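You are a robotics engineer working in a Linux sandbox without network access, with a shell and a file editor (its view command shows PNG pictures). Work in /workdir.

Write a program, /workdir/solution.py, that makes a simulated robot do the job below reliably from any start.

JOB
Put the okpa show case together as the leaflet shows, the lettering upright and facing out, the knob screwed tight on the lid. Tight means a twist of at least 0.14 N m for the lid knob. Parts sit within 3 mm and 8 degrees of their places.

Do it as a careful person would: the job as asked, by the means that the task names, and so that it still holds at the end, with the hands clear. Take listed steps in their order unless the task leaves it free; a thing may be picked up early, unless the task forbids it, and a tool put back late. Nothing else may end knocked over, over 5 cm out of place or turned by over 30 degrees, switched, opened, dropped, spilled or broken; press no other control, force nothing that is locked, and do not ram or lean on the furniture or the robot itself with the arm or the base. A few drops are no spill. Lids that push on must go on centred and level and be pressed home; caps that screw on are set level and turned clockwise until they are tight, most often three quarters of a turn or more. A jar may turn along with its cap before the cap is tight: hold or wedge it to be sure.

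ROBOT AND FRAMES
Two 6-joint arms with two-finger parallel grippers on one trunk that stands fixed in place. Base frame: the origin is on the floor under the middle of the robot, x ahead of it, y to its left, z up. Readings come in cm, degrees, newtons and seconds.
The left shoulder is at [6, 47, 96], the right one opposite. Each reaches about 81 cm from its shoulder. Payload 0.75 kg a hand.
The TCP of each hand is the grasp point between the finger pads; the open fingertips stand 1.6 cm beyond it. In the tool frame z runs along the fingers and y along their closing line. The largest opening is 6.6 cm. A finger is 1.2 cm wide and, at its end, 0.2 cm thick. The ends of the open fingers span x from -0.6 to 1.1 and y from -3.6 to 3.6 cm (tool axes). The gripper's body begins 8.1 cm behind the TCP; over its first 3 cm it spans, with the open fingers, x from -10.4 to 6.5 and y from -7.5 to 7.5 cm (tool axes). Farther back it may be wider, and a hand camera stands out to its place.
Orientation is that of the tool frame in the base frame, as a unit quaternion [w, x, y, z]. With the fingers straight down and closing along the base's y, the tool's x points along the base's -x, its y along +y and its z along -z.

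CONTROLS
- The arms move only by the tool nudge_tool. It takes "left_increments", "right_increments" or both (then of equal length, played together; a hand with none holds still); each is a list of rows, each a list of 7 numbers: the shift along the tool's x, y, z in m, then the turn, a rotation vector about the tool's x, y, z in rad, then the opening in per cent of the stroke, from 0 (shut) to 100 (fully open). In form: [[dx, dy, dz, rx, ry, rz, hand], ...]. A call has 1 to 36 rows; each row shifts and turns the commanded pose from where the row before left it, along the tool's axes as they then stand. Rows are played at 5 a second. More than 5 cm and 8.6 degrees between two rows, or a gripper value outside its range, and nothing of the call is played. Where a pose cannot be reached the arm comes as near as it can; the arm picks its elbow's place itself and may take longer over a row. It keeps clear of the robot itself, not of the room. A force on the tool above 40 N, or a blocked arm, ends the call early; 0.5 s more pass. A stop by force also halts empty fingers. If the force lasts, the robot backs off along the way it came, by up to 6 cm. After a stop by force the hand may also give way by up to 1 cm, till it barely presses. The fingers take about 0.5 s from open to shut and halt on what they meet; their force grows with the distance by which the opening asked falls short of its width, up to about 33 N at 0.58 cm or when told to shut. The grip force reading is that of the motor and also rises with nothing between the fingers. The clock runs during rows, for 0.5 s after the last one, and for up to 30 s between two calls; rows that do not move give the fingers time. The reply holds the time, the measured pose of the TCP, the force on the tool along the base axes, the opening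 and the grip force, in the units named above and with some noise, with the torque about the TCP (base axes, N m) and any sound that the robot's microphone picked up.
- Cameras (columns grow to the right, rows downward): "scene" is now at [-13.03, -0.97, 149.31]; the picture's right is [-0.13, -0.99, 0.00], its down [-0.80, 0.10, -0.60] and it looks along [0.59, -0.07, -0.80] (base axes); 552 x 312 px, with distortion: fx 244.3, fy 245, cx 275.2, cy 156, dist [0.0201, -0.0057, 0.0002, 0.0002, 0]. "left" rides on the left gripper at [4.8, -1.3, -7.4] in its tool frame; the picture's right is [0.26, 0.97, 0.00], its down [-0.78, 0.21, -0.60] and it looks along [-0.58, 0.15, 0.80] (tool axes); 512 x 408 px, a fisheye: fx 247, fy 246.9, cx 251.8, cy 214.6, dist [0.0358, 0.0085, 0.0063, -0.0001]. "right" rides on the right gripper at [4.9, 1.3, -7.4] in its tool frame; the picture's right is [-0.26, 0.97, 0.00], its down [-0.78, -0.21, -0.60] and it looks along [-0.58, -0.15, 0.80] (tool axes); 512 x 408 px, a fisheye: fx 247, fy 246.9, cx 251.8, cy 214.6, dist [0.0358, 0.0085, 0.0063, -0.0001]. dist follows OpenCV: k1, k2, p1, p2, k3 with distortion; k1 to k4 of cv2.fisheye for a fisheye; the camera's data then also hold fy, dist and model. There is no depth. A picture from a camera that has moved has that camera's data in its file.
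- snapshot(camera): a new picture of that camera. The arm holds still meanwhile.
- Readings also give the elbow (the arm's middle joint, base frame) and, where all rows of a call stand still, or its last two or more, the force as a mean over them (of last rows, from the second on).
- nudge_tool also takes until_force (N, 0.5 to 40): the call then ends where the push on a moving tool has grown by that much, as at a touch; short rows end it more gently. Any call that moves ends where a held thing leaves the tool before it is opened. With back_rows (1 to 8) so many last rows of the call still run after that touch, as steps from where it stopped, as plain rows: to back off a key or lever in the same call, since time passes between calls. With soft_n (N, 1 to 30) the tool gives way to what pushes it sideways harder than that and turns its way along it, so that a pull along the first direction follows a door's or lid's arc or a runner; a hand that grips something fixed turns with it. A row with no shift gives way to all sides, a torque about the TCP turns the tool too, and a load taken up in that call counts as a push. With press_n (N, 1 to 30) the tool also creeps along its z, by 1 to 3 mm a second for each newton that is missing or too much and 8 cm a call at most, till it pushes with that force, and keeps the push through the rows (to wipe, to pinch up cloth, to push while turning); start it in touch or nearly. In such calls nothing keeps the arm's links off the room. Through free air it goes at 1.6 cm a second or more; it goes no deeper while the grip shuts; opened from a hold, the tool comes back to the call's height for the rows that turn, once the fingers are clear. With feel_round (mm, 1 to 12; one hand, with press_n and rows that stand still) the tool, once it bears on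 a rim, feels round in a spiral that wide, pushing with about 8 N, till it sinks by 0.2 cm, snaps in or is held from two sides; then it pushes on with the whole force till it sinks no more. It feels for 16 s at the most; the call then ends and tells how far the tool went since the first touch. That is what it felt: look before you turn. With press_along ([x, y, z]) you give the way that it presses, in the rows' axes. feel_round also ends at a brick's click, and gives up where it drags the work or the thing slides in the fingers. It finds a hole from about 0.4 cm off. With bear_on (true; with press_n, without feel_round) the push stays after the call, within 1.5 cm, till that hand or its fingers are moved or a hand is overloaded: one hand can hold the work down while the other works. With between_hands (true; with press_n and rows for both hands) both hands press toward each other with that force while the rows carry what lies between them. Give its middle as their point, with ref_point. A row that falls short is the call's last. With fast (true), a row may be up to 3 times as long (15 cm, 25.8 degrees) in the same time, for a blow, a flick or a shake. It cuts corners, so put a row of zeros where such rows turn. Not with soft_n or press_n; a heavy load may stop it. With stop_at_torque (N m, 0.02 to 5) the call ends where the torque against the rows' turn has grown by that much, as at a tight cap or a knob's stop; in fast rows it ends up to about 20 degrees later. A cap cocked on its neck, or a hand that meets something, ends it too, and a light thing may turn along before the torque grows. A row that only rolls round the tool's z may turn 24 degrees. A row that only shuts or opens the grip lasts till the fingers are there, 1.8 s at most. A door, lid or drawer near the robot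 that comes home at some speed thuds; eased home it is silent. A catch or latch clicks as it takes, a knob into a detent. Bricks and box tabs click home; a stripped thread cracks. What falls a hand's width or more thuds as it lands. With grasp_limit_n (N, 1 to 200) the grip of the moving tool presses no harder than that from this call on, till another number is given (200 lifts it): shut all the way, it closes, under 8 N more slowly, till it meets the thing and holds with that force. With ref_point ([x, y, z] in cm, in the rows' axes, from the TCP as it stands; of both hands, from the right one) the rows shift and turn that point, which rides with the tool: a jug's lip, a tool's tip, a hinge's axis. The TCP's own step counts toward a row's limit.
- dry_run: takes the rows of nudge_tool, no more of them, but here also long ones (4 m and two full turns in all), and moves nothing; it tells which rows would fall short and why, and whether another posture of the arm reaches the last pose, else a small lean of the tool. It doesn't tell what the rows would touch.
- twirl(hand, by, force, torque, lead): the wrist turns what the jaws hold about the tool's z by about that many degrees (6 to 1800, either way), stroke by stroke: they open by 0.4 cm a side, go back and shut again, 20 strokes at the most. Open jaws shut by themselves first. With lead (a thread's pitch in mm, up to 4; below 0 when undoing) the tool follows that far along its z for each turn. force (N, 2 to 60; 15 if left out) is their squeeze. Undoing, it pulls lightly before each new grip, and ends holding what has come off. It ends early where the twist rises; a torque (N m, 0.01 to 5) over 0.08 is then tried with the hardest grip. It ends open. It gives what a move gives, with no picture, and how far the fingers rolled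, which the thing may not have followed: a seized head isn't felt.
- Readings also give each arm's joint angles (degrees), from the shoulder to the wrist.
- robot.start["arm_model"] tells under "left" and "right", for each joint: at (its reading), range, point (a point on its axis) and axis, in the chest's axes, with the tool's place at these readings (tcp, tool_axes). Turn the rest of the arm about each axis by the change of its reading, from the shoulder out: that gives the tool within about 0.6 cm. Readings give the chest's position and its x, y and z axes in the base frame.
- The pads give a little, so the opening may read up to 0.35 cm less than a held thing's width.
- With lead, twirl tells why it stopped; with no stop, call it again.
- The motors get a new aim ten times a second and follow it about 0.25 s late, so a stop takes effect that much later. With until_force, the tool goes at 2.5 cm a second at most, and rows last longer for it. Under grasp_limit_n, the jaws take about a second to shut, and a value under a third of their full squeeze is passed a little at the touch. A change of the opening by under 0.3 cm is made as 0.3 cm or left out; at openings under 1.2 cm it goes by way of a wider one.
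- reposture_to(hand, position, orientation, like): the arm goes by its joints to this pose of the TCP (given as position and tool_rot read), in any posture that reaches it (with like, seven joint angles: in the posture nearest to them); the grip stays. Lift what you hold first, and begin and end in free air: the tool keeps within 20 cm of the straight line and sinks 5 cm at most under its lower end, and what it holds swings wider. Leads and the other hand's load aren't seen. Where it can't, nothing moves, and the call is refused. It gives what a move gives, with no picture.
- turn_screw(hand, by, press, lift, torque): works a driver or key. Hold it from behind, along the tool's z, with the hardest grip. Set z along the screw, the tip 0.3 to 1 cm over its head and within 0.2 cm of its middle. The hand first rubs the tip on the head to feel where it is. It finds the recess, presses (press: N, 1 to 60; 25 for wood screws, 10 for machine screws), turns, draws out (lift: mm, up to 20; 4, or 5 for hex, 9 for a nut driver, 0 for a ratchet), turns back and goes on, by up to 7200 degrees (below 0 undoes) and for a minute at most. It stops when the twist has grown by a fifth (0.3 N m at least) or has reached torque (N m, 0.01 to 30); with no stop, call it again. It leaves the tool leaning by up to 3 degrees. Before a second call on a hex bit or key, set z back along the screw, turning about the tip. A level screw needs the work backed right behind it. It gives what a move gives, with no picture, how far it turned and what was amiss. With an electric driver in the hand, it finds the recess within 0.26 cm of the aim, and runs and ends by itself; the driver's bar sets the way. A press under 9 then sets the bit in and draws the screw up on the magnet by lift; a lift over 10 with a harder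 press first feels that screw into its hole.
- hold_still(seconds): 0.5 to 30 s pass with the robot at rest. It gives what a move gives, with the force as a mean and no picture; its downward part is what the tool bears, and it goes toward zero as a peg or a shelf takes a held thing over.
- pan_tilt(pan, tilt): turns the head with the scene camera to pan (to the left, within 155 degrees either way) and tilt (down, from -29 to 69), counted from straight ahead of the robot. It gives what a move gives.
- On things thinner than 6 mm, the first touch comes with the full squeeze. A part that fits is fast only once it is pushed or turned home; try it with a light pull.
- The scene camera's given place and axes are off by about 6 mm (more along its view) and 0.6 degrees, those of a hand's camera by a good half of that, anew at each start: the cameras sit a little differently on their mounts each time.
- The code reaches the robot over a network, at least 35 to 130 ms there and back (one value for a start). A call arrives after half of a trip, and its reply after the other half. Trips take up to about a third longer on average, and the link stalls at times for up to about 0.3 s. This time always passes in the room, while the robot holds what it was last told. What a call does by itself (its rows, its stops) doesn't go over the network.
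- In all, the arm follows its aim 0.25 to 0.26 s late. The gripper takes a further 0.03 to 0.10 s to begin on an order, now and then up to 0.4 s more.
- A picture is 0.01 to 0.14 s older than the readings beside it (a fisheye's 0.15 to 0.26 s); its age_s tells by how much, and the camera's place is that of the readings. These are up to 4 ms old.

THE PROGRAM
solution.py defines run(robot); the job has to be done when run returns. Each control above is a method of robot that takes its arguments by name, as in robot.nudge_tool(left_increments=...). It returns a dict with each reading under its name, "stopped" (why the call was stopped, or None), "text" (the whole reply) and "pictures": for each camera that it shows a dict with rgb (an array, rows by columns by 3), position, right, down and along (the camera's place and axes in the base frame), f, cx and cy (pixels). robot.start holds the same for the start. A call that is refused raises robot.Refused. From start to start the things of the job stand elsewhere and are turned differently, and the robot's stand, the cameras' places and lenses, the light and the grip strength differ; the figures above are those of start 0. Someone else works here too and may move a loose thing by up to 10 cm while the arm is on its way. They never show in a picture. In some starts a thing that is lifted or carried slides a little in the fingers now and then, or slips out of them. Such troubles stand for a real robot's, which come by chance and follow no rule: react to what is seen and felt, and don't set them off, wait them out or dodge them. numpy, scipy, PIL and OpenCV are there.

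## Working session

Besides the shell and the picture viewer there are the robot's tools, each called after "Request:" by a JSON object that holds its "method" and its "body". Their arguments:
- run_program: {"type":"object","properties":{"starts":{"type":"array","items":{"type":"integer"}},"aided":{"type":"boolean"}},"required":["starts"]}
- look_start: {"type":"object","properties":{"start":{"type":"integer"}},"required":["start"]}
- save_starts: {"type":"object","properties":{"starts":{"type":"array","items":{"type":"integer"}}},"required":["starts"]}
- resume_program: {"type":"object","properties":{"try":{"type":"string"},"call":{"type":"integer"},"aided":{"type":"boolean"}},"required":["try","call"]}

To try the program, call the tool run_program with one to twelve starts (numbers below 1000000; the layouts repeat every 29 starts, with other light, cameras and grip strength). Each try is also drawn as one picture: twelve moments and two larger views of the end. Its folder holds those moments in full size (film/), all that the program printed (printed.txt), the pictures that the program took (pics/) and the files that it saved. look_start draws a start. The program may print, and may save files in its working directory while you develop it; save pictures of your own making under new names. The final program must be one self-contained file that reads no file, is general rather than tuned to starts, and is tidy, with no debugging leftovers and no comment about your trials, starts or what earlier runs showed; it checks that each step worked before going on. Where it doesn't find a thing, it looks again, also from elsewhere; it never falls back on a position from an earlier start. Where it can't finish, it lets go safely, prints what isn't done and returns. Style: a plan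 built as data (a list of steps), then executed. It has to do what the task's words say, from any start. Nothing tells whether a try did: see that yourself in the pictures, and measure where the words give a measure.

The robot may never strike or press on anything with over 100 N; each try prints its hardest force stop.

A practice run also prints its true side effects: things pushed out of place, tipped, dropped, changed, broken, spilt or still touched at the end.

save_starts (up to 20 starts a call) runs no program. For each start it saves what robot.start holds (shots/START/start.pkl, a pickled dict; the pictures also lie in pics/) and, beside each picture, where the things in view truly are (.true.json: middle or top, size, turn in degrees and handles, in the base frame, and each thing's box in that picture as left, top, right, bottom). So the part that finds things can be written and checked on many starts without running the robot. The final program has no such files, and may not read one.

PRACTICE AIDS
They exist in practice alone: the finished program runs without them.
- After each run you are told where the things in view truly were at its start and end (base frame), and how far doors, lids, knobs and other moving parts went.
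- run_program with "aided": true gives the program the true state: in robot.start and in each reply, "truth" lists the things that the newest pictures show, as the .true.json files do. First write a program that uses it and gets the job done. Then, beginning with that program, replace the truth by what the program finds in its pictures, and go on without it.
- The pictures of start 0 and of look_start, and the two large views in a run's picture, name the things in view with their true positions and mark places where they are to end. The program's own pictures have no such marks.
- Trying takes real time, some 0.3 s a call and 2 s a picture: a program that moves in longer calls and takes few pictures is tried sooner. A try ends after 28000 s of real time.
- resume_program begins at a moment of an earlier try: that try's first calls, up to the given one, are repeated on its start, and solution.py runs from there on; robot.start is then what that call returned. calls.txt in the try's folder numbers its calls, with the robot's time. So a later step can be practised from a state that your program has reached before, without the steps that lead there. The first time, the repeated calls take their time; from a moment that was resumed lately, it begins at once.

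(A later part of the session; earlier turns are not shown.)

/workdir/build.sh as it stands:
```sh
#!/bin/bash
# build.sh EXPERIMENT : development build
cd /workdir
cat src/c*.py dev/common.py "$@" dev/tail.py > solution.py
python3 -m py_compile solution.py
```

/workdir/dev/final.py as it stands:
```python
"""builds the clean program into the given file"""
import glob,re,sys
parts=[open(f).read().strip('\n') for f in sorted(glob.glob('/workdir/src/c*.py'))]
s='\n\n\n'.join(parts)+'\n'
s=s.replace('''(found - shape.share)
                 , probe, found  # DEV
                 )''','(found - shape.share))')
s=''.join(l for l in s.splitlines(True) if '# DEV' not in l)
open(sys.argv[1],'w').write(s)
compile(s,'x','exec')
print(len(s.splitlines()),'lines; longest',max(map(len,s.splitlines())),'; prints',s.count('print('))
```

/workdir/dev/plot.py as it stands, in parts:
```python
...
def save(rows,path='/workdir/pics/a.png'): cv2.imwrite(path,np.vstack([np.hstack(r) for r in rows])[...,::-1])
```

Request:
{"method": "resume_program", "body": {"try": "032_start85", "call": 290}}

```text
start 85: the program ran to its end; ended at 479 s after 6 calls; force stops 0; side effects: none; picture: runs/035_start85/film.png
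truly, at the start (base frame, cm): show case plinth middle [49.7, -0.3, 75.3], turned -23.0 degrees; corner post middle [59.2, 41.2, 82.6], turned 91.0 degrees; corner post middle [59.3, 35.2, 82.6], turned -89.0 degrees; corner post middle [59.4, 29.2, 82.6], turned -179.0 degrees; corner post middle [59.5, 23.2, 82.6], turned 1.0 degrees; top frame middle [41.4, 30.5, 75.8], turned -89.0 degrees; lettered pane middle [50.7, -32.4, 81.2], turned -83.0 degrees; short pane middle [54.4, -32.0, 81.2], turned -83.0 degrees; short pane middle [58.0, -31.5, 81.2], turned -83.0 degrees; long plain pane middle [61.7, -31.0, 81.2], turned -83.0 degrees; show case lid middle [39.4, -33.9, 76.8], turned -83.0 degrees; lid knob middle [41.4, 30.0, 76.1], turned 91.0 degrees; post board middle [46.9, 30.5, 75.3], turned -89.0 degrees
truly, at the end (base frame, cm): show case plinth middle [41.5, 4.9, 75.3], turned -3.0 degrees; corner post middle [53.4, 12.1, 82.3], turned 176.0 degrees; corner post middle [29.5, -2.5, 82.3], turned -3.0 degrees; corner post middle [52.5, -3.8, 82.3], turned 87.0 degrees; corner post middle [30.5, 13.6, 82.3], turned -94.0 degrees; top frame middle [41.4, 30.5, 75.8], turned -89.0 degrees; lettered pane middle [50.7, -32.4, 81.2], turned -83.0 degrees; short pane middle [52.9, 4.1, 82.9], turned -93.0 degrees; short pane middle [29.9, 5.5, 82.9], turned -94.0 degrees; long plain pane middle [61.7, -31.0, 81.2], turned -83.0 degrees; show case lid middle [39.4, -33.9, 76.8], turned -83.0 degrees; lid knob middle [41.4, 30.0, 76.1], turned 91.0 degrees; show case leaflet middle [80.6, -7.7, 87.3], turned -79.0 degrees; pane board middle [47.1, -32.9, 75.5], turned -83.0 degrees; post board middle [46.9, 30.5, 75.3], turned -89.0 degrees
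```

```bash
cd /workdir && cat runs/035*/dev.txt | cut -c1-200; ls runs/035*/pics
```

```text
[84.15 -6.99 80.58] [73.2  -8.98 73.97 -0.01  0.   10.3 ]
4
6
332_right.json
332_right.png
336_right.json
336_right.png
338_right.json
338_right.png
```

View /workdir/runs/035_start85/pics/338_right.png

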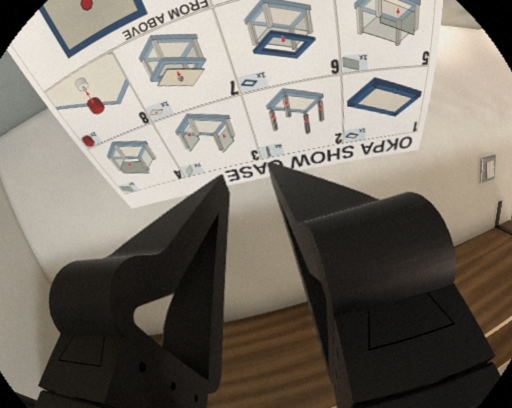

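```bash
cd /workdir && python3 -c "
from PIL import Image
a=Image.open('runs/035_start85/pics/336_right.png').rotate(180);b=Image.open('runs/035_start85/pics/338_right.png').rotate(180)
a=a.crop((0,120,512,408)).resize((1280,720),Image.LANCZOS);b=b.crop((40,190,500,408)).resize((1280,606),Image.LANCZOS)
c=Image.new('RGB',(1280,1326));c.paste(a,(0,0));c.paste(b,(0,720));c.save('pics/a.png')"
```

```text
(no output)
```

View /workdir/pics/a.png

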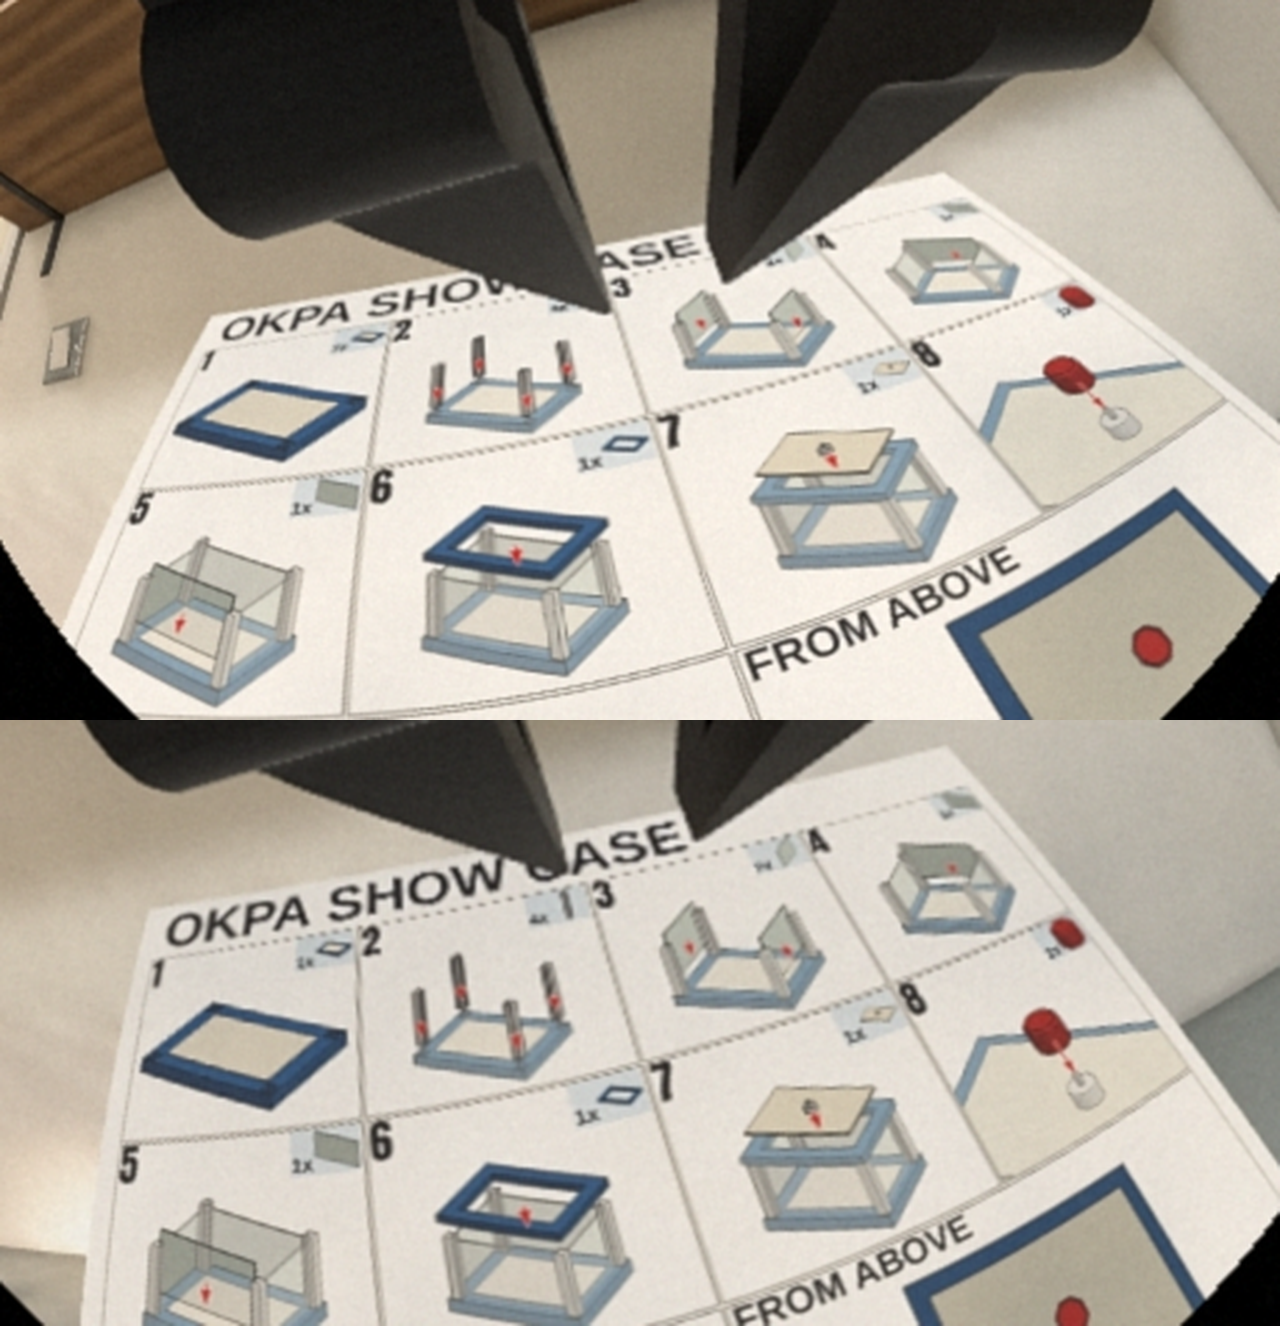

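```bash
cd /workdir && python3 dev/final.py /workdir/solution.py && wc solution.py && head -42 solution.py && grep -n "#" solution.py | grep -v "# ---" | cut -c1-170; grep -n "print(" solution.py | cut -c1-150; awk 'length>150' solution.py | wc -l; grep -n "open(\|truth\|DEV" solution.py
```

```text
2303 lines; longest 152 ; prints 3
  2303  14223 118086 solution.py
"""Builds the okpa show case: plinth, posts, panes, top frame, lid and knob.

Lengths are in cm and angles in degrees.  A pose is a 4 x 4 matrix; a small change of a pose is a
6-vector (shift, rotation vector in radians) along its own axes.
"""
import contextlib
import itertools
from collections import Counter
from dataclasses import astuple, dataclass, field, replace
from functools import cached_property

import cv2
import numpy as np
from scipy.ndimage import gaussian_filter1d, maximum_filter1d
from scipy.optimize import linprog
from scipy.sparse.csgraph import dijkstra
from scipy.spatial import ConvexHull
from scipy.spatial.transform import Rotation

X, Y, Z = np.eye(3)


class Trouble(Exception):
    """A step did not work out."""


class NoWay(Trouble):
    """An arm has no clear way to its goal."""


# ---------------------------------------------------------------------------------------- geometry

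def pose(rotation=np.eye(3), position=(0, 0, 0)):
    out = np.eye(4)
    out[:3, :3], out[:3, 3] = rotation, position
    return out


def shift(x=0.0, y=0.0, z=0.0):
    return pose(position=(x, y, z))


1853:SNUG, TIGHT = 0.1, 0.4  # N m as read, with the wrist's own friction on top of the twist
2290:            print(f'{step.task}: {trouble}')
2302:        print(f'take the hands clear: {trouble}')
2303:    print('Not done: ' + '; '.join(step.task for step in steps) if steps else 'The show case is together.')
3
```

Request:
{"method": "run_program", "body": {"starts": [101,102,103,104,105,106,107,108,109,110,111,112]}}

```text
start 101: the program ran to its end; ended at 1204 s after 700 calls; force stops 0; side effects: none; picture: runs/036_start101/film.png
truly, at the start (base frame, cm): show case plinth middle [44.7, 8.1, 75.3], turned 0.0 degrees; corner post middle [60.6, 45.2, 82.6], turned 89.0 degrees; corner post middle [60.4, 39.2, 82.6], turned -91.0 degrees; corner post middle [60.3, 33.2, 82.6], turned 179.0 degrees; corner post middle [60.2, 27.2, 82.6], turned -1.0 degrees; top frame middle [42.3, 35.1, 75.8], turned -91.0 degrees; lettered pane middle [51.2, -23.7, 81.2], turned -84.0 degrees; short pane middle [54.9, -23.4, 81.2], turned -84.0 degrees; short pane middle [58.6, -23.0, 81.2], turned -84.0 degrees; long plain pane middle [62.2, -22.6, 81.2], turned -84.0 degrees; show case lid middle [38.3, -27.2, 76.8], turned 81.0 degrees; lid knob middle [55.1, 30.2, 76.1], turned -90.0 degrees; pane board middle [47.6, -24.1, 75.5], turned -84.0 degrees; yellow t-shirt middle [65.0, 64.4, 77.5], its own corners (two of the hem, then the upper outer ends) [[64.5, 56.3, 74.2], [62.7, 63.9, 74.1], [74.8, 66.0, 74.1], [57.7, 58.3, 74.3]],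 the middle of its top edge [70.3, 73.6, 74.2], 17% lying open
truly, at the end (base frame, cm): show case plinth middle [41.1, 9.6, 75.3], turned 2.0 degrees; corner post middle [29.8, 1.2, 82.3], turned 2.0 degrees; corner post middle [29.4, 17.2, 82.3], turned -88.0 degrees; top frame middle [41.1, 9.5, 90.2], turned -178.0 degrees; lettered pane middle [41.5, 1.6, 82.9], turned 2.0 degrees; short pane middle [52.6, 9.8, 82.9], turned -88.0 degrees; short pane middle [29.6, 9.2, 82.9], turned -88.0 degrees; long plain pane middle [40.9, 17.6, 82.9], turned 2.0 degrees; show case lid middle [38.6, 12.7, 93.0], turned 7.0 degrees; lid knob middle [38.6, 12.7, 95.4], turned -77.0 degrees; post board middle [47.8, 35.0, 75.3], turned -91.0 degrees; pane board middle [47.5, -24.2, 75.5], turned -85.0 degrees
set the knob on the stud: the knob does not sit right
set the knob on the stud: the lid is not where it was
set the knob on the stud: the knob has shifted in the fingers
set the knob on the stud: the lid is not where it was
set the knob on the stud: the lid is not where it was
set the knob on the stud: the lid is not where it was
set the knob on the stud: the knob does not go in
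set the knob on the stud: the lid is not where it was
set the knob on the stud: the lid is not where it was
Not done: set the knob on the stud; screw the knob tight

start 102: the program ran to its end; ended at 984 s after 527 calls; force stops 0; side effects: none; picture: runs/036_start102/film.png
truly, at the start (base frame, cm): show case plinth middle [40.3, -6.7, 75.3], turned -16.0 degrees; corner post middle [55.9, 36.3, 82.6], turned 88.0 degrees; corner post middle [55.7, 30.4, 82.6], turned -92.0 degrees; corner post middle [55.5, 24.4, 82.6], turned 178.0 degrees; corner post middle [55.3, 18.4, 82.6], turned -2.0 degrees; top frame middle [37.6, 26.4, 75.8], turned -92.0 degrees; lettered pane middle [46.7, -38.3, 81.2], turned -91.0 degrees; short pane middle [50.4, -38.3, 81.2], turned -91.0 degrees; short pane middle [54.1, -38.4, 81.2], turned -91.0 degrees; long plain pane middle [57.8, -38.4, 81.2], turned -91.0 degrees; show case lid middle [35.3, -38.1, 76.8], turned -91.0 degrees; lid knob middle [55.4, 10.9, 75.8], turned -89.0 degrees; yellow t-shirt middle [60.0, 54.4, 77.5], its own corners (two of the hem, then the upper outer ends) [[59.5, 46.4, 74.2], [57.7, 53.9, 74.1], [69.8, 56.1, 74.1], [52.7, 48.4, 74.3]], the middle of its top edge [65.2, 63.6, 74.2], 17% lying open
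truly, at the end (base frame, cm): show case plinth middle [36.7, -6.5, 75.3], turned -1.0 degrees; corner post middle [25.1, -14.3, 82.3], turned -1.0 degrees; corner post middle [25.4, 1.7, 82.3], turned -91.0 degrees; top frame middle [36.8, -6.4, 90.2], turned -1.0 degrees; lettered pane middle [36.6, -14.5, 82.9], turned -1.0 degrees; short pane middle [25.2, -6.2, 82.9], turned -91.0 degrees; show case lid middle [36.9, -6.3, 92.3], turned -1.0 degrees; lid knob middle [36.9, -6.3, 94.3], turned -77.0 degrees; pane board middle [43.1, -38.2, 75.5], turned -91.0 degrees; post board middle [43.1, 26.3, 75.3], turned -92.0 degrees; yellow t-shirt middle [60.0, 54.4, 77.5], its own corners (two of the hem, then the upper outer ends) [[59.5, 46.4, 74.2], [57.7, 53.9, 74.1], [69.8, 56.1, 74.1], [52.7, 48.4, 74.3]], the middle of its top edge [65.2, 63.6, 74.2], 17% lying open
draw the plinth within reach: the plinth is not where it was
The show case is together.

start 103: the program ran to its end; ended at 910 s after 513 calls; force stops 0; side effects: none; picture: runs/036_start103/film.png
truly, at the start (base frame, cm): show case plinth middle [40.5, 2.4, 75.3], turned 14.0 degrees; corner post middle [55.3, 45.9, 82.6], turned 92.0 degrees; corner post middle [55.5, 39.9, 82.6], turned -88.0 degrees; corner post middle [55.8, 33.9, 82.6], turned -178.0 degrees; corner post middle [56.0, 27.9, 82.6], turned 2.0 degrees; top frame middle [37.7, 34.7, 75.8], turned -88.0 degrees; lettered pane middle [46.1, -25.5, 81.2], turned -90.0 degrees; short pane middle [49.8, -25.5, 81.2], turned -90.0 degrees; short pane middle [53.5, -25.5, 81.2], turned -90.0 degrees; long plain pane middle [57.2, -25.5, 81.2], turned -90.0 degrees; show case lid middle [34.7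, -25.5, 76.8], turned -90.0 degrees; lid knob middle [56.4, 22.0, 76.1], turned 31.0 degrees; pane board middle [42.5, -25.5, 75.5], turned -90.0 degrees; yellow t-shirt middle [60.0, 64.4, 77.5], its own corners (two of the hem, then the upper outer ends) [[59.5, 56.3, 74.2], [57.7, 63.9, 74.1], [69.8, 66.0, 74.1], [52.7, 58.3, 74.3]], the middle of its top edge [65.3, 73.6, 74.2], 17% lying open
truly, at the end (base frame, cm): show case plinth middle [38.5, 5.7, 75.3], turned 14.0 degrees; corner post middle [29.3, -5.0, 82.3], turned 14.0 degrees; corner post middle [25.3, 10.5, 82.3], turned -76.0 degrees; top frame middle [38.5, 5.7, 90.2], turned 14.0 degrees; lettered pane middle [40.5, -2.1, 82.9], turned 14.0 degrees; short pane middle [27.3, 2.8, 82.9], turned 104.0 degrees; long plain pane middle [36.5, 13.4, 82.9], turned -166.0 degrees; show case lid middle [38.5, 5.8, 92.3], turned -166.0 degrees; lid knob middle [38.5, 5.8, 94.3], turned 47.0 degrees; post board middle [43.2, 34.9, 75.3], turned -88.0 degrees; pane board middle [42.5, -25.5, 75.5], turned -90.0 degrees
set the knob on the stud: the knob has shifted in the fingers
The show case is together.

start 104: the program ran to its end; ended at 1001 s after 549 calls; force stops 0; side effects: none; picture: runs/036_start104/film.png
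truly, at the start (base frame, cm): show case plinth middle [46.4, 4.5, 75.3], turned 19.0 degrees; corner post middle [62.3, 48.2, 82.6], turned 88.0 degrees; corner post middle [62.1, 42.2, 82.6], turned -92.0 degrees; corner post middle [61.9, 36.2, 82.6], turned 178.0 degrees; corner post middle [61.7, 30.2, 82.6], turned -2.0 degrees; top frame middle [44.0, 38.4, 75.8], turned -92.0 degrees; lettered pane middle [51.0, -27.7, 81.2], turned -84.0 degrees; short pane middle [54.7, -27.3, 81.2], turned -84.0 degrees; short pane middle [58.4, -26.9, 81.2], turned -84.0 degrees; long plain pane middle [62.0, -26.5, 81.2], turned -84.0 degrees; show case lid middle [39.7, -28.9, 76.8], turned -84.0 degrees; lid knob middle [60.6, 22.7, 75.7], turned 147.0 degrees; pane board middle [47.4, -28.1, 75.5], turned -84.0 degrees; yellow t-shirt middle [65.0, 64.4, 77.5], its own corners (two of the hem, then the upper outer ends) [[64.5, 56.3, 74.2], [62.7, 63.9, 74.1], [74.8, 66.0, 74.1], [57.7, 58.3, 74.3]], the middle of its top edge [70.3, 73.6, 74.2], 17% lying open
truly, at the end (base frame, cm): show case plinth middle [43.1, 9.2, 75.3], turned 13.0 degrees; corner post middle [30.1, 14.4, 82.3], turned -77.0 degrees; corner post middle [56.1, 3.9, 82.3], turned 103.0 degrees; corner post middle [33.6, -1.2, 82.3], turned 13.0 degrees; top frame middle [43.0, 9.2, 90.2], turned 13.0 degrees; lettered pane middle [44.9, 1.3, 82.9], turned 13.0 degrees; short pane middle [31.9, 6.7, 82.9], turned -77.0 degrees; long plain pane middle [41.3, 17.0, 82.9], turned 13.0 degrees; show case lid middle [43.0, 9.1, 92.3], turned -168.0 degrees; lid knob middle [43.0, 9.1, 94.3], turned 108.0 degrees; pane board middle [47.4, -28.1, 75.5], turned -84.0 degrees; post board middle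 [49.5, 38.2, 75.3], turned -92.0 degrees
stand post 2 in the plinth: the post has shifted in the fingers
slide in short pane 1: the short pane has shifted in the fingers
The show case is together.

start 105: the program ran to its end; ended at 456 s after 178 calls; force stops 0; side effects: none; picture: runs/036_start105/film.png
truly, at the start (base frame, cm): show case plinth middle [49.2, -6.7, 75.3], turned -177.0 degrees; corner post middle [60.5, 32.4, 82.6], turned 89.0 degrees; corner post middle [60.4, 26.4, 82.6], turned -91.0 degrees; corner post middle [60.4, 20.4, 82.6], turned 179.0 degrees; corner post middle [60.3, 14.4, 82.6], turned -1.0 degrees; top frame middle [42.4, 22.1, 75.8], turned -91.0 degrees; lettered pane middle [51.3, -38.8, 81.2], turned -100.0 degrees; short pane middle [54.9, -39.4, 81.2], turned -100.0 degrees; short pane middle [58.6, -40.1, 81.2], turned -100.0 degrees; long plain pane middle [62.2, -40.7, 81.2], turned -100.0 degrees; show case lid middle [38.9, -37.9, 76.8], turned 77.0 degrees; lid knob middle [55.0, 11.7, 76.1], turned 82.0 degrees; post board middle [47.9, 22.0, 75.3], turned -91.0 degrees; pane board middle [47.8, -38.2, 75.5], turned -100.0 degrees
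truly, at the end (base frame, cm): show case plinth middle [41.9, 8.9, 75.3], turned -178.0 degrees; corner post middle [57.7, 10.0, 75.0], turned -164.0 degrees; corner post middle [53.7, 1.4, 82.3], turned -89.0 degrees; corner post middle [56.6, 31.4, 82.6], turned 179.0 degrees; corner post middle [56.5, 25.4, 82.6], turned -1.0 degrees; top frame middle [38.6, 33.0, 75.8], turned -90.0 degrees; lettered pane middle [51.3, -38.8, 81.2], turned -100.0 degrees; short pane middle [54.9, -39.4, 81.2], turned -100.0 degrees; short pane middle [58.6, -40.1, 81.2], turned -100.0 degrees; long plain pane middle [62.2, -40.7, 81.2], turned -100.0 degrees; show case lid middle [38.9, -37.9, 76.8], turned 77.0 degrees; lid knob middle [51.2, 22.6, 76.1], turned 82.0 degrees; post board middle [44.1, 33.0, 75.3], turned -90.0 degrees; pane board middle [47.8, -38.2, 75.5], turned -100.0 degrees
draw the plinth within reach: the plinth did not follow the fingers
stand post 1 in the plinth: the post board is not where it was
stand post 2 in the plinth: the post board is not where it was
stand post 2 in the plinth: the post board is not where it was
stand post 2 in the plinth: the post board is not where it was
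stand post 2 in the plinth: the post has shifted in the fingers
stand post 2 in the plinth: the post has shifted in the fingers
stand post 2 in the plinth: the post is not to be seen in its place
stand post 2 in the plinth: no way to bring the post to its place
stand post 2 in the plinth: no way to bring the post to its place
stand post 2 in the plinth: no way to bring the post to its place
Not done: stand post 2 in the plinth; stand post 3 in the plinth; stand post 4 in the plinth; slide in short pane 1; slide in short pane 2; slide in the plain long pane; slide in the lettered pane, lettering outward; set the top frame on the posts; lay the lid in the frame; set the knob on the stud; screw the knob tight

start 106: the program ran to its end; ended at 976 s after 564 calls; force stops 0; side effects: none; picture: runs/036_start106/film.png
truly, at the start (base frame, cm): show case plinth middle [45.2, 0.1, 75.3], turned 170.0 degrees; corner post middle [61.5, 44.7, 82.6], turned 88.0 degrees; corner post middle [61.3, 38.7, 82.6], turned -92.0 degrees; corner post middle [61.1, 32.7, 82.6], turned 178.0 degrees; corner post middle [60.9, 26.7, 82.6], turned -2.0 degrees; top frame middle [43.2, 34.8, 75.8], turned -92.0 degrees; lettered pane middle [51.4, -29.7, 81.2], turned -91.0 degrees; short pane middle [55.1, -29.7, 81.2], turned -91.0 degrees; short pane middle [58.8, -29.7, 81.2], turned -91.0 degrees; long plain pane middle [62.5, -29.8, 81.2], turned -91.0 degrees; show case lid middle [40.4, -26.9, 76.8], turned 82.0 degrees; lid knob middle [55.2, 21.5, 76.1], turned 178.0 degrees; pane board middle [47.8, -29.6, 75.5], turned -91.0 degrees; yellow t-shirt middle [65.0, 64.4, 77.5], its own corners (two of the hem, then the upper outer ends) [[64.5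, 56.4, 74.2], [62.7, 63.9, 74.1], [74.8, 66.1, 74.1], [57.7, 58.4, 74.3]], the middle of its top edge [70.2, 73.6, 74.2], 17% lying open; post board middle [48.7, 34.6, 75.3], turned -92.0 degrees
truly, at the end (base frame, cm): show case plinth middle [41.3, 7.8, 75.3], turned 176.0 degrees; corner post middle [52.3, -1.0, 82.3], turned 86.0 degrees; corner post middle [29.3, 0.5, 82.3], turned -5.0 degrees; corner post middle [30.3, 16.5, 82.3], turned -94.0 degrees; top frame middle [41.3, 7.7, 90.2], turned -4.0 degrees; lettered pane middle [40.8, -0.2, 82.9], turned -4.0 degrees; short pane middle [29.8, 8.6, 82.9], turned -94.0 degrees; long plain pane middle [41.8, 15.7, 82.9], turned -4.0 degrees; show case lid middle [41.4, 7.7, 92.3], turned -4.0 degrees; lid knob middle [41.4, 7.7, 94.3], turned 175.0 degrees; post board middle [48.7, 34.6, 75.3], turned -92.0 degrees; pane board middle [47.8, -29.6, 75.5], turned -91.0 degrees
slide in the lettered pane, lettering outward: the lettered pane has shifted in the fingers
The show case is together.

start 107: the program ran to its end; ended at 1071 s after 612 calls; force stops 0; side effects: none; picture: runs/036_start107/film.png
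truly, at the start (base frame, cm): show case plinth middle [44.6, 1.2, 75.3], turned 22.0 degrees; corner post middle [58.3, 42.6, 82.6], turned 93.0 degrees; corner post middle [58.6, 36.6, 82.6], turned -87.0 degrees; corner post middle [58.9, 30.6, 82.6], turned -177.0 degrees; corner post middle [59.2, 24.6, 82.6], turned 3.0 degrees; top frame middle [40.8, 31.2, 75.8], turned -87.0 degrees; lettered pane middle [50.8, -29.9, 81.2], turned -88.0 degrees; short pane middle [54.5, -29.8, 81.2], turned -88.0 degrees; short pane middle [58.2, -29.7, 81.2], turned -88.0 degrees; long plain pane middle [61.9, -29.6, 81.2], turned -88.0 degrees; show case lid middle [38.5, -26.9, 76.8], turned 101.0 degrees; lid knob middle [40.8, 30.7, 76.1], turned 93.0 degrees; yellow t-shirt middle [65.0, 59.4, 77.5], its own corners (two of the hem, then the upper outer ends) [[64.5, 51.3, 74.2], [62.7, 58.9, 74.1], [74.8, 61.0, 74.1], [57.7, 53.3, 74.3]], the middle of its top edge [70.3, 68.6, 74.2], 17% lying open; post board middle [46.3, 31.5, 75.3], turned -87.0 degrees
truly, at the end (base frame, cm): show case plinth middle [42.1, 5.3, 75.3], turned 5.0 degrees; corner post middle [31.3, -3.6, 82.3], turned 5.0 degrees; corner post middle [29.9, 12.3, 82.3], turned -85.0 degrees; top frame middle [42.0, 5.4, 90.2], turned 5.0 degrees; lettered pane middle [42.7, -2.7, 82.9], turned 5.0 degrees; short pane middle [30.6, 4.4, 82.9], turned -85.0 degrees; long plain pane middle [41.3, 13.3, 82.9], turned -175.0 degrees; show case lid middle [41.9, 5.4, 92.3], turned -175.0 degrees; lid knob middle [41.9, 5.4, 94.3], turned 93.0 degrees; post board middle [46.3, 31.5, 75.3], turned -87.0 degrees; pane board middle [47.2, -30.0, 75.5], turned -88.0 degrees
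slide in the plain long pane: the plain pane is wedged between the posts
slide in the plain long pane: the plain pane has shifted in the fingers
The show case is together.

start 108: the program ran to its end; ended at 948 s after 529 calls; force stops 0; side effects: none; picture: runs/036_start108/film.png
truly, at the start (base frame, cm): show case plinth middle [50.2, -1.8, 75.3], turned -164.0 degrees; corner post middle [60.2, 39.0, 82.6], turned 94.0 degrees; corner post middle [60.6, 33.0, 82.6], turned -86.0 degrees; corner post middle [60.9, 27.0, 82.6], turned -176.0 degrees; corner post middle [61.3, 21.0, 82.6], turned 4.0 degrees; top frame middle [42.9, 27.4, 75.8], turned -86.0 degrees; lettered pane middle [51.1, -31.7, 81.2], turned -90.0 degrees; short pane middle [54.8, -31.7, 81.2], turned -90.0 degrees; short pane middle [58.5, -31.7, 81.2], turned -90.0 degrees; long plain pane middle [62.2, -31.7, 81.2], turned -90.0 degrees; show case lid middle [37.8, -36.1, 76.8], turned 80.0 degrees; lid knob middle [42.9, 26.9, 76.1], turned 94.0 degrees; pane board middle [47.5, -31.7, 75.5], turned -90.0 degrees; yellow t-shirt middle [65.0, 59.4, 77.5], its own corners (two of the hem, then the upper outer ends) [[64.5, 51.3, 74.2], [62.7, 58.9, 74.1], [74.8, 61.0, 74.1], [57.7, 53.3, 74.3]], the middle of its top edge [70.3, 68.6, 74.2], 17% lying open
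truly, at the end (base frame, cm): show case plinth middle [41.3, -6.1, 75.3], turned -177.0 degrees; corner post middle [30.2, -14.7, 82.3], turned 3.0 degrees; corner post middle [53.2, -13.4, 82.3], turned 93.0 degrees; corner post middle [29.3, 1.3, 82.3], turned -87.0 degrees; top frame middle [41.2, -6.1, 90.2], turned 3.0 degrees; lettered pane middle [41.6, -14.1, 82.9], turned 3.0 degrees; short pane middle [29.7, -6.7, 82.9], turned -87.0 degrees; show case lid middle [41.2, -6.1, 92.3], turned 2.0 degrees; lid knob middle [41.2, -6.1, 94.3], turned -49.0 degrees; pane board middle [47.5, -31.7, 75.5], turned -90.0 degrees; post board middle [48.4, 27.7, 75.3], turned -86.0 degrees
The show case is together.

start 109: the program ran to its end; ended at 1026 s after 582 calls; force stops 0; side effects: none; picture: runs/036_start109/film.png
truly, at the start (base frame, cm): show case plinth middle [45.0, -8.6, 75.3], turned 163.0 degrees; corner post middle [61.4, 37.7, 82.6], turned 92.0 degrees; corner post middle [61.5, 31.7, 82.6], turned -88.0 degrees; corner post middle [61.7, 25.7, 82.6], turned -178.0 degrees; corner post middle [61.9, 19.7, 82.6], turned 2.0 degrees; top frame middle [43.7, 26.7, 75.8], turned -88.0 degrees; lettered pane middle [51.0, -40.9, 81.2], turned -80.0 degrees; short pane middle [54.7, -40.3, 81.2], turned -80.0 degrees; short pane middle [58.3, -39.7, 81.2], turned -80.0 degrees; long plain pane middle [61.9, -39.0, 81.2], turned -80.0 degrees; show case lid middle [41.3, -43.6, 76.8], turned 98.0 degrees; lid knob middle [56.7, 27.2, 76.1], turned -74.0 degrees; pane board middle [47.5, -41.5, 75.5], turned -80.0 degrees; yellow t-shirt middle [65.0, 54.4, 77.5], its own corners (two of the hem, then the upper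 outer ends) [[64.5, 46.3, 74.2], [62.7, 53.9, 74.1], [74.8, 56.0, 74.1], [57.7, 48.3, 74.3]], the middle of its top edge [70.3, 63.6, 74.2], 17% lying open
truly, at the end (base frame, cm): show case plinth middle [42.2, -8.9, 75.3], turned 175.0 degrees; corner post middle [54.4, -1.9, 82.3], turned 175.0 degrees; corner post middle [31.5, 0.1, 82.3], turned -95.0 degrees; corner post middle [53.0, -17.9, 82.3], turned 85.0 degrees; corner post middle [30.1, -15.8, 82.3], turned -5.0 degrees; top frame middle [42.3, -8.9, 90.2], turned 174.0 degrees; lettered pane middle [41.5, -16.8, 82.9], turned -6.0 degrees; short pane middle [30.7, -7.8, 82.9], turned -95.0 degrees; long plain pane middle [43.1, -0.9, 82.9], turned -5.0 degrees; show case lid middle [42.3, -8.9, 92.3], turned 174.0 degrees; lid knob middle [42.3, -8.9, 94.3], turned -158.0 degrees; pane board middle [47.5, -41.5, 75.5], turned -80.0 degrees; post board middle [49.2, 26.8, 75.3], turned -88.0 degrees
The show case is together.

start 110: the program ran to its end; ended at 984 s after 569 calls; force stops 0; side effects: none; picture: runs/036_start110/film.png
truly, at the start (base frame, cm): show case plinth middle [44.6, -7.5, 75.3], turned -178.0 degrees; corner post middle [55.6, 36.4, 82.6], turned 94.0 degrees; corner post middle [56.0, 30.5, 82.6], turned -86.0 degrees; corner post middle [56.4, 24.5, 82.6], turned -176.0 degrees; corner post middle [56.8, 18.5, 82.6], turned 4.0 degrees; top frame middle [38.3, 24.7, 75.8], turned -86.0 degrees; lettered pane middle [46.8, -33.8, 81.2], turned -87.0 degrees; short pane middle [50.5, -33.6, 81.2], turned -87.0 degrees; short pane middle [54.2, -33.4, 81.2], turned -87.0 degrees; long plain pane middle [57.9, -33.1, 81.2], turned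 -87.0 degrees; show case lid middle [37.8, -40.7, 76.8], turned -87.0 degrees; lid knob middle [38.4, 24.2, 76.1], turned 94.0 degrees; post board middle [43.8, 25.1, 75.3], turned -86.0 degrees; pane board middle [43.2, -33.9, 75.5], turned -87.0 degrees; show case leaflet middle [76.7, -11.7, 87.3], turned -95.0 degrees
truly, at the end (base frame, cm): show case plinth middle [36.8, -7.3, 75.3], turned -179.0 degrees; corner post middle [25.4, -15.4, 82.3], turned 0.0 degrees; corner post middle [25.2, 0.6, 82.3], turned -89.0 degrees; top frame middle [36.7, -7.2, 90.2], turned 0.0 degrees; lettered pane middle [36.9, -15.3, 82.9], turned 0.0 degrees; short pane middle [25.2, -7.3, 82.9], turned -89.0 degrees; show case lid middle [36.7, -7.2, 92.3], turned 0.0 degrees; lid knob middle [36.7, -7.2, 94.3], turned -44.0 degrees; pane board middle [43.2, -33.9, 75.5], turned -87.0 degrees; post board middle [43.8, 25.1, 75.3], turned -86.0 degrees; yellow t-shirt middle [60.0, 54.4, 77.5], its own corners (two of the hem, then the upper outer ends) [[59.5, 46.3, 74.2], [57.7, 53.9, 74.1], [69.8, 56.0, 74.1], [52.7, 48.3, 74.3]], the middle of its top edge [65.3, 63.6, 74.2], 17% lying open
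The show case is together.

start 111: the program ran to its end; ended at 1081 s after 633 calls; force stops 0; side effects: none; picture: runs/036_start111/film.png
truly, at the start (base frame, cm): show case plinth middle [43.7, 1.7, 75.3], turned -176.0 degrees; corner post middle [55.0, 43.1, 82.6], turned 95.0 degrees; corner post middle [55.5, 37.1, 82.6], turned -85.0 degrees; corner post middle [55.9, 31.1, 82.6], turned -175.0 degrees; corner post middle [56.4, 25.2, 82.6], turned 5.0 degrees; top frame middle [37.9, 31.2, 75.8], turned -85.0 degrees; lettered pane middle [46.2, -29.5, 81.2], turned -97.0 degrees; short pane middle [49.8, -29.9, 81.2], turned -97.0 degrees; short pane middle [53.5, -30.4, 81.2], turned -97.0 degrees; long plain pane middle [57.2, -30.8, 81.2], turned -97.0 degrees; show case lid middle [34.8, -28.1, 76.8], turned -97.0 degrees; lid knob middle [52.2, 24.7, 76.1], turned -2.0 degrees; pane board middle [42.6, -29.0, 75.5], turned -97.0 degrees; post board middle [43.4, 31.7, 75.3], turned -85.0 degrees; show case leaflet middle [75.4, 0.1, 87.3], turned -86.0 degrees
truly, at the end (base frame, cm): show case plinth middle [37.2, 4.6, 75.3], turned -180.0 degrees; corner post middle [25.7, -3.4, 82.3], turned 0.0 degrees; corner post middle [25.7, 12.6, 82.3], turned -90.0 degrees; top frame middle [37.3, 4.6, 90.2], turned 0.0 degrees; lettered pane middle [37.2, -3.4, 82.9], turned 0.0 degrees; short pane middle [25.6, 4.6, 82.9], turned -90.0 degrees; long plain pane middle [37.2, 12.6, 82.9], turned 0.0 degrees; show case lid middle [37.3, 4.6, 92.3], turned 180.0 degrees; lid knob middle [37.3, 4.6, 94.3], turned -1.0 degrees; post board middle [43.4, 31.7, 75.3], turned -85.0 degrees; pane board middle [42.6, -29.0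, 75.5], turned -97.0 degrees
set the knob on the stud: the knob has shifted in the fingers
set the knob on the stud: the knob has shifted in the fingers
The show case is together.

start 112: the program ran to its end; ended at 919 s after 509 calls; force stops 0; side effects: none; picture: runs/036_start112/film.png
truly, at the start (base frame, cm): show case plinth middle [47.2, -2.8, 75.3], turned -87.0 degrees; corner post middle [57.6, 40.7, 82.6], turned 88.0 degrees; corner post middle [57.3, 34.7, 82.6], turned -92.0 degrees; corner post middle [57.1, 28.7, 82.6], turned 178.0 degrees; corner post middle [56.9, 22.7, 82.6], turned -2.0 degrees; top frame middle [39.2, 30.9, 75.8], turned -92.0 degrees; lettered pane middle [46.2, -33.0, 81.2], turned -85.0 degrees; short pane middle [49.9, -32.7, 81.2], turned -85.0 degrees; short pane middle [53.6, -32.4, 81.2], turned -85.0 degrees; long plain pane middle [57.2, -32.1, 81.2], turned -85.0 degrees; show case lid middle [34.8, -34.0, 76.8], turned -85.0 degrees; lid knob middle [39.2, 30.4, 76.1], turned 88.0 degrees; pane board middle [42.6, -33.3, 75.5], turned -85.0 degrees; post board middle [44.7, 30.7, 75.3], turned -92.0 degrees; show case leaflet middle [75.5, 8.8, 87.3], turned -82.0 degrees
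truly, at the end (base frame, cm): show case plinth middle [33.2, 2.2, 75.3], turned -91.0 degrees; corner post middle [25.0, -9.1, 82.3], turned -1.0 degrees; corner post middle [25.3, 13.9, 82.3], turned -91.0 degrees; top frame middle [33.2, 2.3, 90.2], turned 89.0 degrees; lettered pane middle [25.2, 2.4, 82.9], turned -91.0 degrees; short pane middle [33.0, -9.3, 82.9], turned -1.0 degrees; show case lid middle [33.1, 2.4, 92.3], turned 89.0 degrees; lid knob middle [33.1, 2.4, 94.3], turned 176.0 degrees; pane board middle [42.6, -33.3, 75.5], turned -85.0 degrees; post board middle [44.7, 30.7, 75.3], turned -92.0 degrees
draw the plinth within reach: the plinth is not where it was
The show case is together.
```

```bash
cd /workdir && cp solution.py final_v1.py && cp -r src src_v8 && ./build.sh
```

```text
(no output)
```

Request:
{"method": "run_program", "body": {"starts": [101,105], "aided": true}}

```text
start 101: the program ran to its end; ended at 885 s after 514 calls; force stops 0; side effects: none; picture: runs/037_start101/film.png
truly, at the start (base frame, cm): show case plinth middle [44.7, 8.1, 75.3], turned 0.0 degrees; corner post middle [60.6, 45.2, 82.6], turned 89.0 degrees; corner post middle [60.4, 39.2, 82.6], turned -91.0 degrees; corner post middle [60.3, 33.2, 82.6], turned 179.0 degrees; corner post middle [60.2, 27.2, 82.6], turned -1.0 degrees; top frame middle [42.3, 35.1, 75.8], turned -91.0 degrees; lettered pane middle [51.2, -23.7, 81.2], turned -84.0 degrees; short pane middle [54.9, -23.4, 81.2], turned -84.0 degrees; short pane middle [58.6, -23.0, 81.2], turned -84.0 degrees; long plain pane middle [62.2, -22.6, 81.2], turned -84.0 degrees; show case lid middle [38.3, -27.2, 76.8], turned 81.0 degrees; lid knob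 middle [55.1, 30.2, 76.1], turned -90.0 degrees; pane board middle [47.6, -24.1, 75.5], turned -84.0 degrees; yellow t-shirt middle [65.0, 64.4, 77.5], its own corners (two of the hem, then the upper outer ends) [[64.5, 56.3, 74.2], [62.7, 63.9, 74.1], [74.8, 66.0, 74.1], [57.7, 58.3, 74.3]], the middle of its top edge [70.3, 73.6, 74.2], 17% lying open
truly, at the end (base frame, cm): show case plinth middle [41.2, 9.6, 75.3], turned 2.0 degrees; corner post middle [30.0, 1.2, 82.3], turned 2.0 degrees; corner post middle [29.4, 17.2, 82.3], turned -88.0 degrees; top frame middle [41.3, 9.6, 90.2], turned 2.0 degrees; lettered pane middle [41.5, 1.6, 82.9], turned 2.0 degrees; short pane middle [29.7, 9.2, 82.9], turned -88.0 degrees; long plain pane middle [41.0, 17.6, 82.9], turned 2.0 degrees; show case lid middle [41.3, 9.7, 92.3], turned -178.0 degrees; lid knob middle [41.3, 9.7, 94.3], turned 161.0 degrees; post board middle [47.8, 35.0, 75.3], turned -91.0 degrees; pane board middle [47.4, -24.2, 75.5], turned -85.0 degrees

start 105: the program ran to its end; ended at 874 s after 514 calls; force stops 0; side effects: none; picture: runs/037_start105/film.png
truly, at the start (base frame, cm): show case plinth middle [49.2, -6.7, 75.3], turned -177.0 degrees; corner post middle [60.5, 32.4, 82.6], turned 89.0 degrees; corner post middle [60.4, 26.4, 82.6], turned -91.0 degrees; corner post middle [60.4, 20.4, 82.6], turned 179.0 degrees; corner post middle [60.3, 14.4, 82.6], turned -1.0 degrees; top frame middle [42.4, 22.1, 75.8], turned -91.0 degrees; lettered pane middle [51.3, -38.8, 81.2], turned -100.0 degrees; short pane middle [54.9, -39.4, 81.2], turned -100.0 degrees; short pane middle [58.6, -40.1, 81.2], turned -100.0 degrees; long plain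 pane middle [62.2, -40.7, 81.2], turned -100.0 degrees; show case lid middle [38.9, -37.9, 76.8], turned 77.0 degrees; lid knob middle [55.0, 11.7, 76.1], turned 82.0 degrees; post board middle [47.9, 22.0, 75.3], turned -91.0 degrees; pane board middle [47.8, -38.2, 75.5], turned -100.0 degrees
truly, at the end (base frame, cm): show case plinth middle [41.9, -8.4, 75.3], turned -179.0 degrees; corner post middle [30.4, -16.6, 82.3], turned 1.0 degrees; corner post middle [53.4, -16.3, 82.3], turned 90.0 degrees; corner post middle [30.3, -0.5, 82.3], turned -89.0 degrees; top frame middle [41.8, -8.5, 90.2], turned 1.0 degrees; lettered pane middle [41.9, -16.4, 82.9], turned 1.0 degrees; short pane middle [30.3, -8.5, 82.9], turned -89.0 degrees; show case lid middle [41.7, -8.5, 92.3], turned -179.0 degrees; lid knob middle [41.7, -8.5, 94.3], turned 39.0 degrees; pane board middle [47.8, -38.2, 75.5], turned -100.0 degrees; post board middle [47.9, 22.0, 75.3], turned -91.0 degrees
248 slide in short pane 2 - the short pane has shifted in the fingers
```

View /workdir/runs/036_start105/film.png

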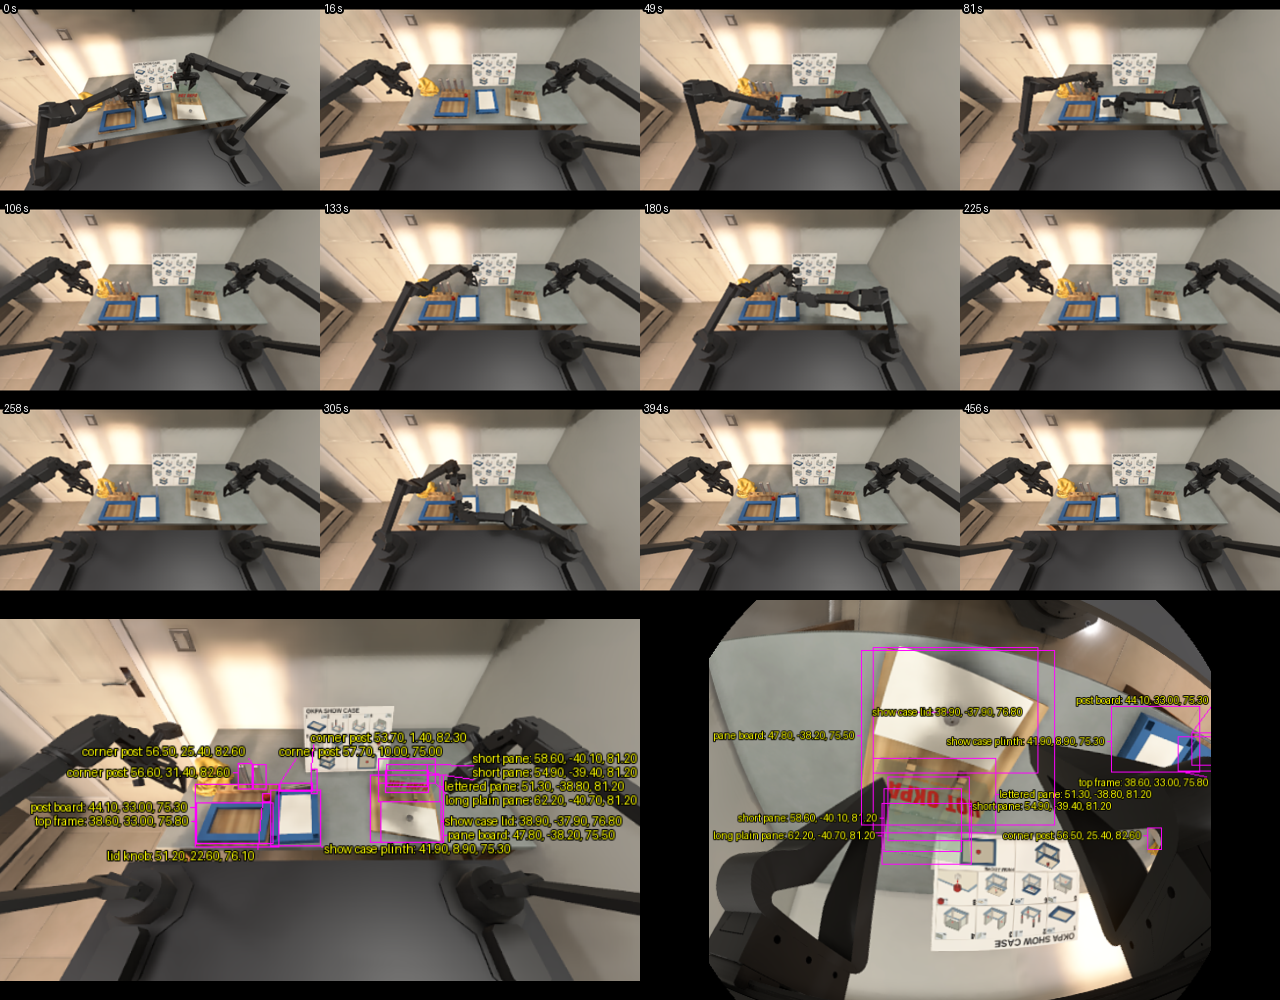

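```bash
cd /workdir && ls runs/036_start105; head -24 runs/036_start105/calls.txt | cut -c1-200; ls runs/036_start105/pics | head -24 | tr '\n' ' '; cat runs/036_start105/pics/$(ls runs/036_start105/pics | grep json | sed -n 5p) | cut -c1-700; grep -n "def work_place" -A32 src/c6_planning.py; head -22 runs/037_start105/dev.txt | cut -c1-220
```

```text
calls.txt
film
film.png
pics
printed.txt
solution.py
1 4.8 s nudge_tool
2 7.2 s nudge_tool
3 8.4 s pan_tilt
4 9.9 s hold_still
5 10.0 s snapshot
6 10.1 s snapshot
7 15.6 s snapshot
8 18.3 s nudge_tool
9 18.4 s snapshot
10 18.8 s snapshot
11 21.8 s nudge_tool
12 21.8 s snapshot
13 28.8 s nudge_tool
14 28.9 s snapshot
15 30.9 s nudge_tool
16 30.9 s snapshot
17 32.3 s nudge_tool
18 34.5 s nudge_tool
19 34.5 s snapshot
20 36.4 s nudge_tool
21 36.5 s snapshot
22 37.9 s nudge_tool
23 39.1 s nudge_tool
24 40.9 s nudge_tool
000_left.json 000_left.png 000_right.json 000_right.png 000_scene.json 000_scene.png 006_scene.json 006_scene.png 007_scene.json 007_scene.png 008_left.json 008_left.png 011_left.json 011_left.png 012_right.json 012_right.png 015_right.json 015_right.png 018_left.json 018_left.png 020_left.json 020_left.png 024_right.json 024_right.png {"position": [-12.63, -0.01, 149.75], "right": [-0.0005, -1.0, 0.0], "down": [-0.767, 0.0003, -0.6417], "along": [0.6417, -0.0003, -0.767], "f": 188.4, "cx": 275.2, "cy": 156.0, "fy": 189.0, "dist": [0.0201, -0.0057, 0.0002, 0.0002, 0], "model": "radial", "age_s": 0.052}
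311:def work_place(plinth, boards, front, facing, jobs):
312-    """Where on the table the plinth is best reached for all jobs; a job is a list of ways (side, grasps, raised seat, cost)."""
313-    here = plinth.pose
314-    places = np.array([flat(x, y, here[2, 3], facing + yaw) for x in front + np.arange(9.6, 22, 0.5)
315-                       for y in np.arange(-26, 26, 1.0) for yaw in range(-24, 25, 4)])
316-    corners = apply(places, np.c_[oblong(*CASE_HALF), np.zeros(4)])
317-    spare = corners[..., 0].min(1) - front
318-    for board, side in zip(boards, (1, -1)):
319-        spare = np.minimum(spare, (-side * apply(inv(board.pose), corners)[..., 1]).min(1) - BOARD_HALF[1] - 0.9)
320-    usable = spare >= min(0, spare.max())
321-    places = places[usable]
322-    cost = 0.01 * np.linalg.norm(places[:, :3, 3] - here[:3, 3], axis=1)
323-    for ways in jobs:
324-        cost += np.min([reach_cost(side, grasps, places @ seat) + extra for side, grasps, seat, extra in ways if grasps], 0)
325-    return places[cost.argmin()]
326-
327-
  locate post board [(array([48.1, 23.3,  0. ,  0. ,  0. , -2.3]), '0.62')]
  locate pane board [(array([ 47.9, -36.5,   0. ,   0. ,   0. ,  -8.9]), '0.89')]
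  locate plinth [(array([49.2, -5.5,  0. ,  0. ,  0. ,  3.6]), '1.59')]
  locate top frame [(array([41.7, 22.8,  0.9,  0. ,  0. , 89.4]), '1.00')]
  locate leaflet [(array([ 69. , -14.4,   0. ,   0. ,   0. ,   1.5]), '0.95')]
  locate lid [(array([ 38.7, -36.3,   0.9,   0. ,   0. ,  79.2]), '0.91')]
  locate knob [(array([55.3, 13.2,  0.9,  0. ,  0. ,  0. ]), '0.98')]
DONE 12 find the parts cpu 5
   wide 19 r pane board same 0.83 [ 0.21 -0.02 -0.    0.08 -0.04 -0.33]
   wide 21 r pane board same 0.94 [-0.04  0.06 -0.01 -0.06 -0.01  0.39]
  tip [-11.55   7.92   1.48] (0.1, 0)
  tip [-11.32  -7.91   2.03] (0.1, 0)
   wide 29 l lid same 1.00 [-0.2   0.11  0.14 -0.05  0.11 -0.01]
plinth [41.9  -9.   73.92  0.    0.   -0.9 ] [42.28 -8.64 73.84 -0.05 -0.04  0.87]
DONE 30 draw the plinth within reach cpu 8
post          cost 5.5 seat [11.5 -8. ] | l tilt 60^ at [ 0.9 -0.   8. ] c0.6 => r tilt 10 at [ 0.   0.  12.3] c0.0 via [37. -9. 80.]
  at grasp [-0.09  0.06 -0.09 -0.13  0.24  0.03] [0.16 0.2  0.21 0.34 0.26 0.4 ]
   wide 41 l post same 0.84 [-0.04 -0.   -0.   -0.42 -0.86 -3.37]
  in hand moved [-0.06  0.01 -0.12  2.68  0.88 -1.8 ] [0.11 0.03 0.19 0.21 0.16 0.25] 1.94
  in hand moved [ 0.09 -0.   -0.13  0.14 -0.11 -0.04] [0.09 0.03 0.14 0.2  0.14 0.25] 1.94
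   wide 46 r post same 0.89 [ 0.14  0.01  0.07 -0.3  -0.05  1.47]
   wide 50 r post JUMP 0.77 [ 0.05  0.05 -0.34  0.24  0.56  3.09]
```

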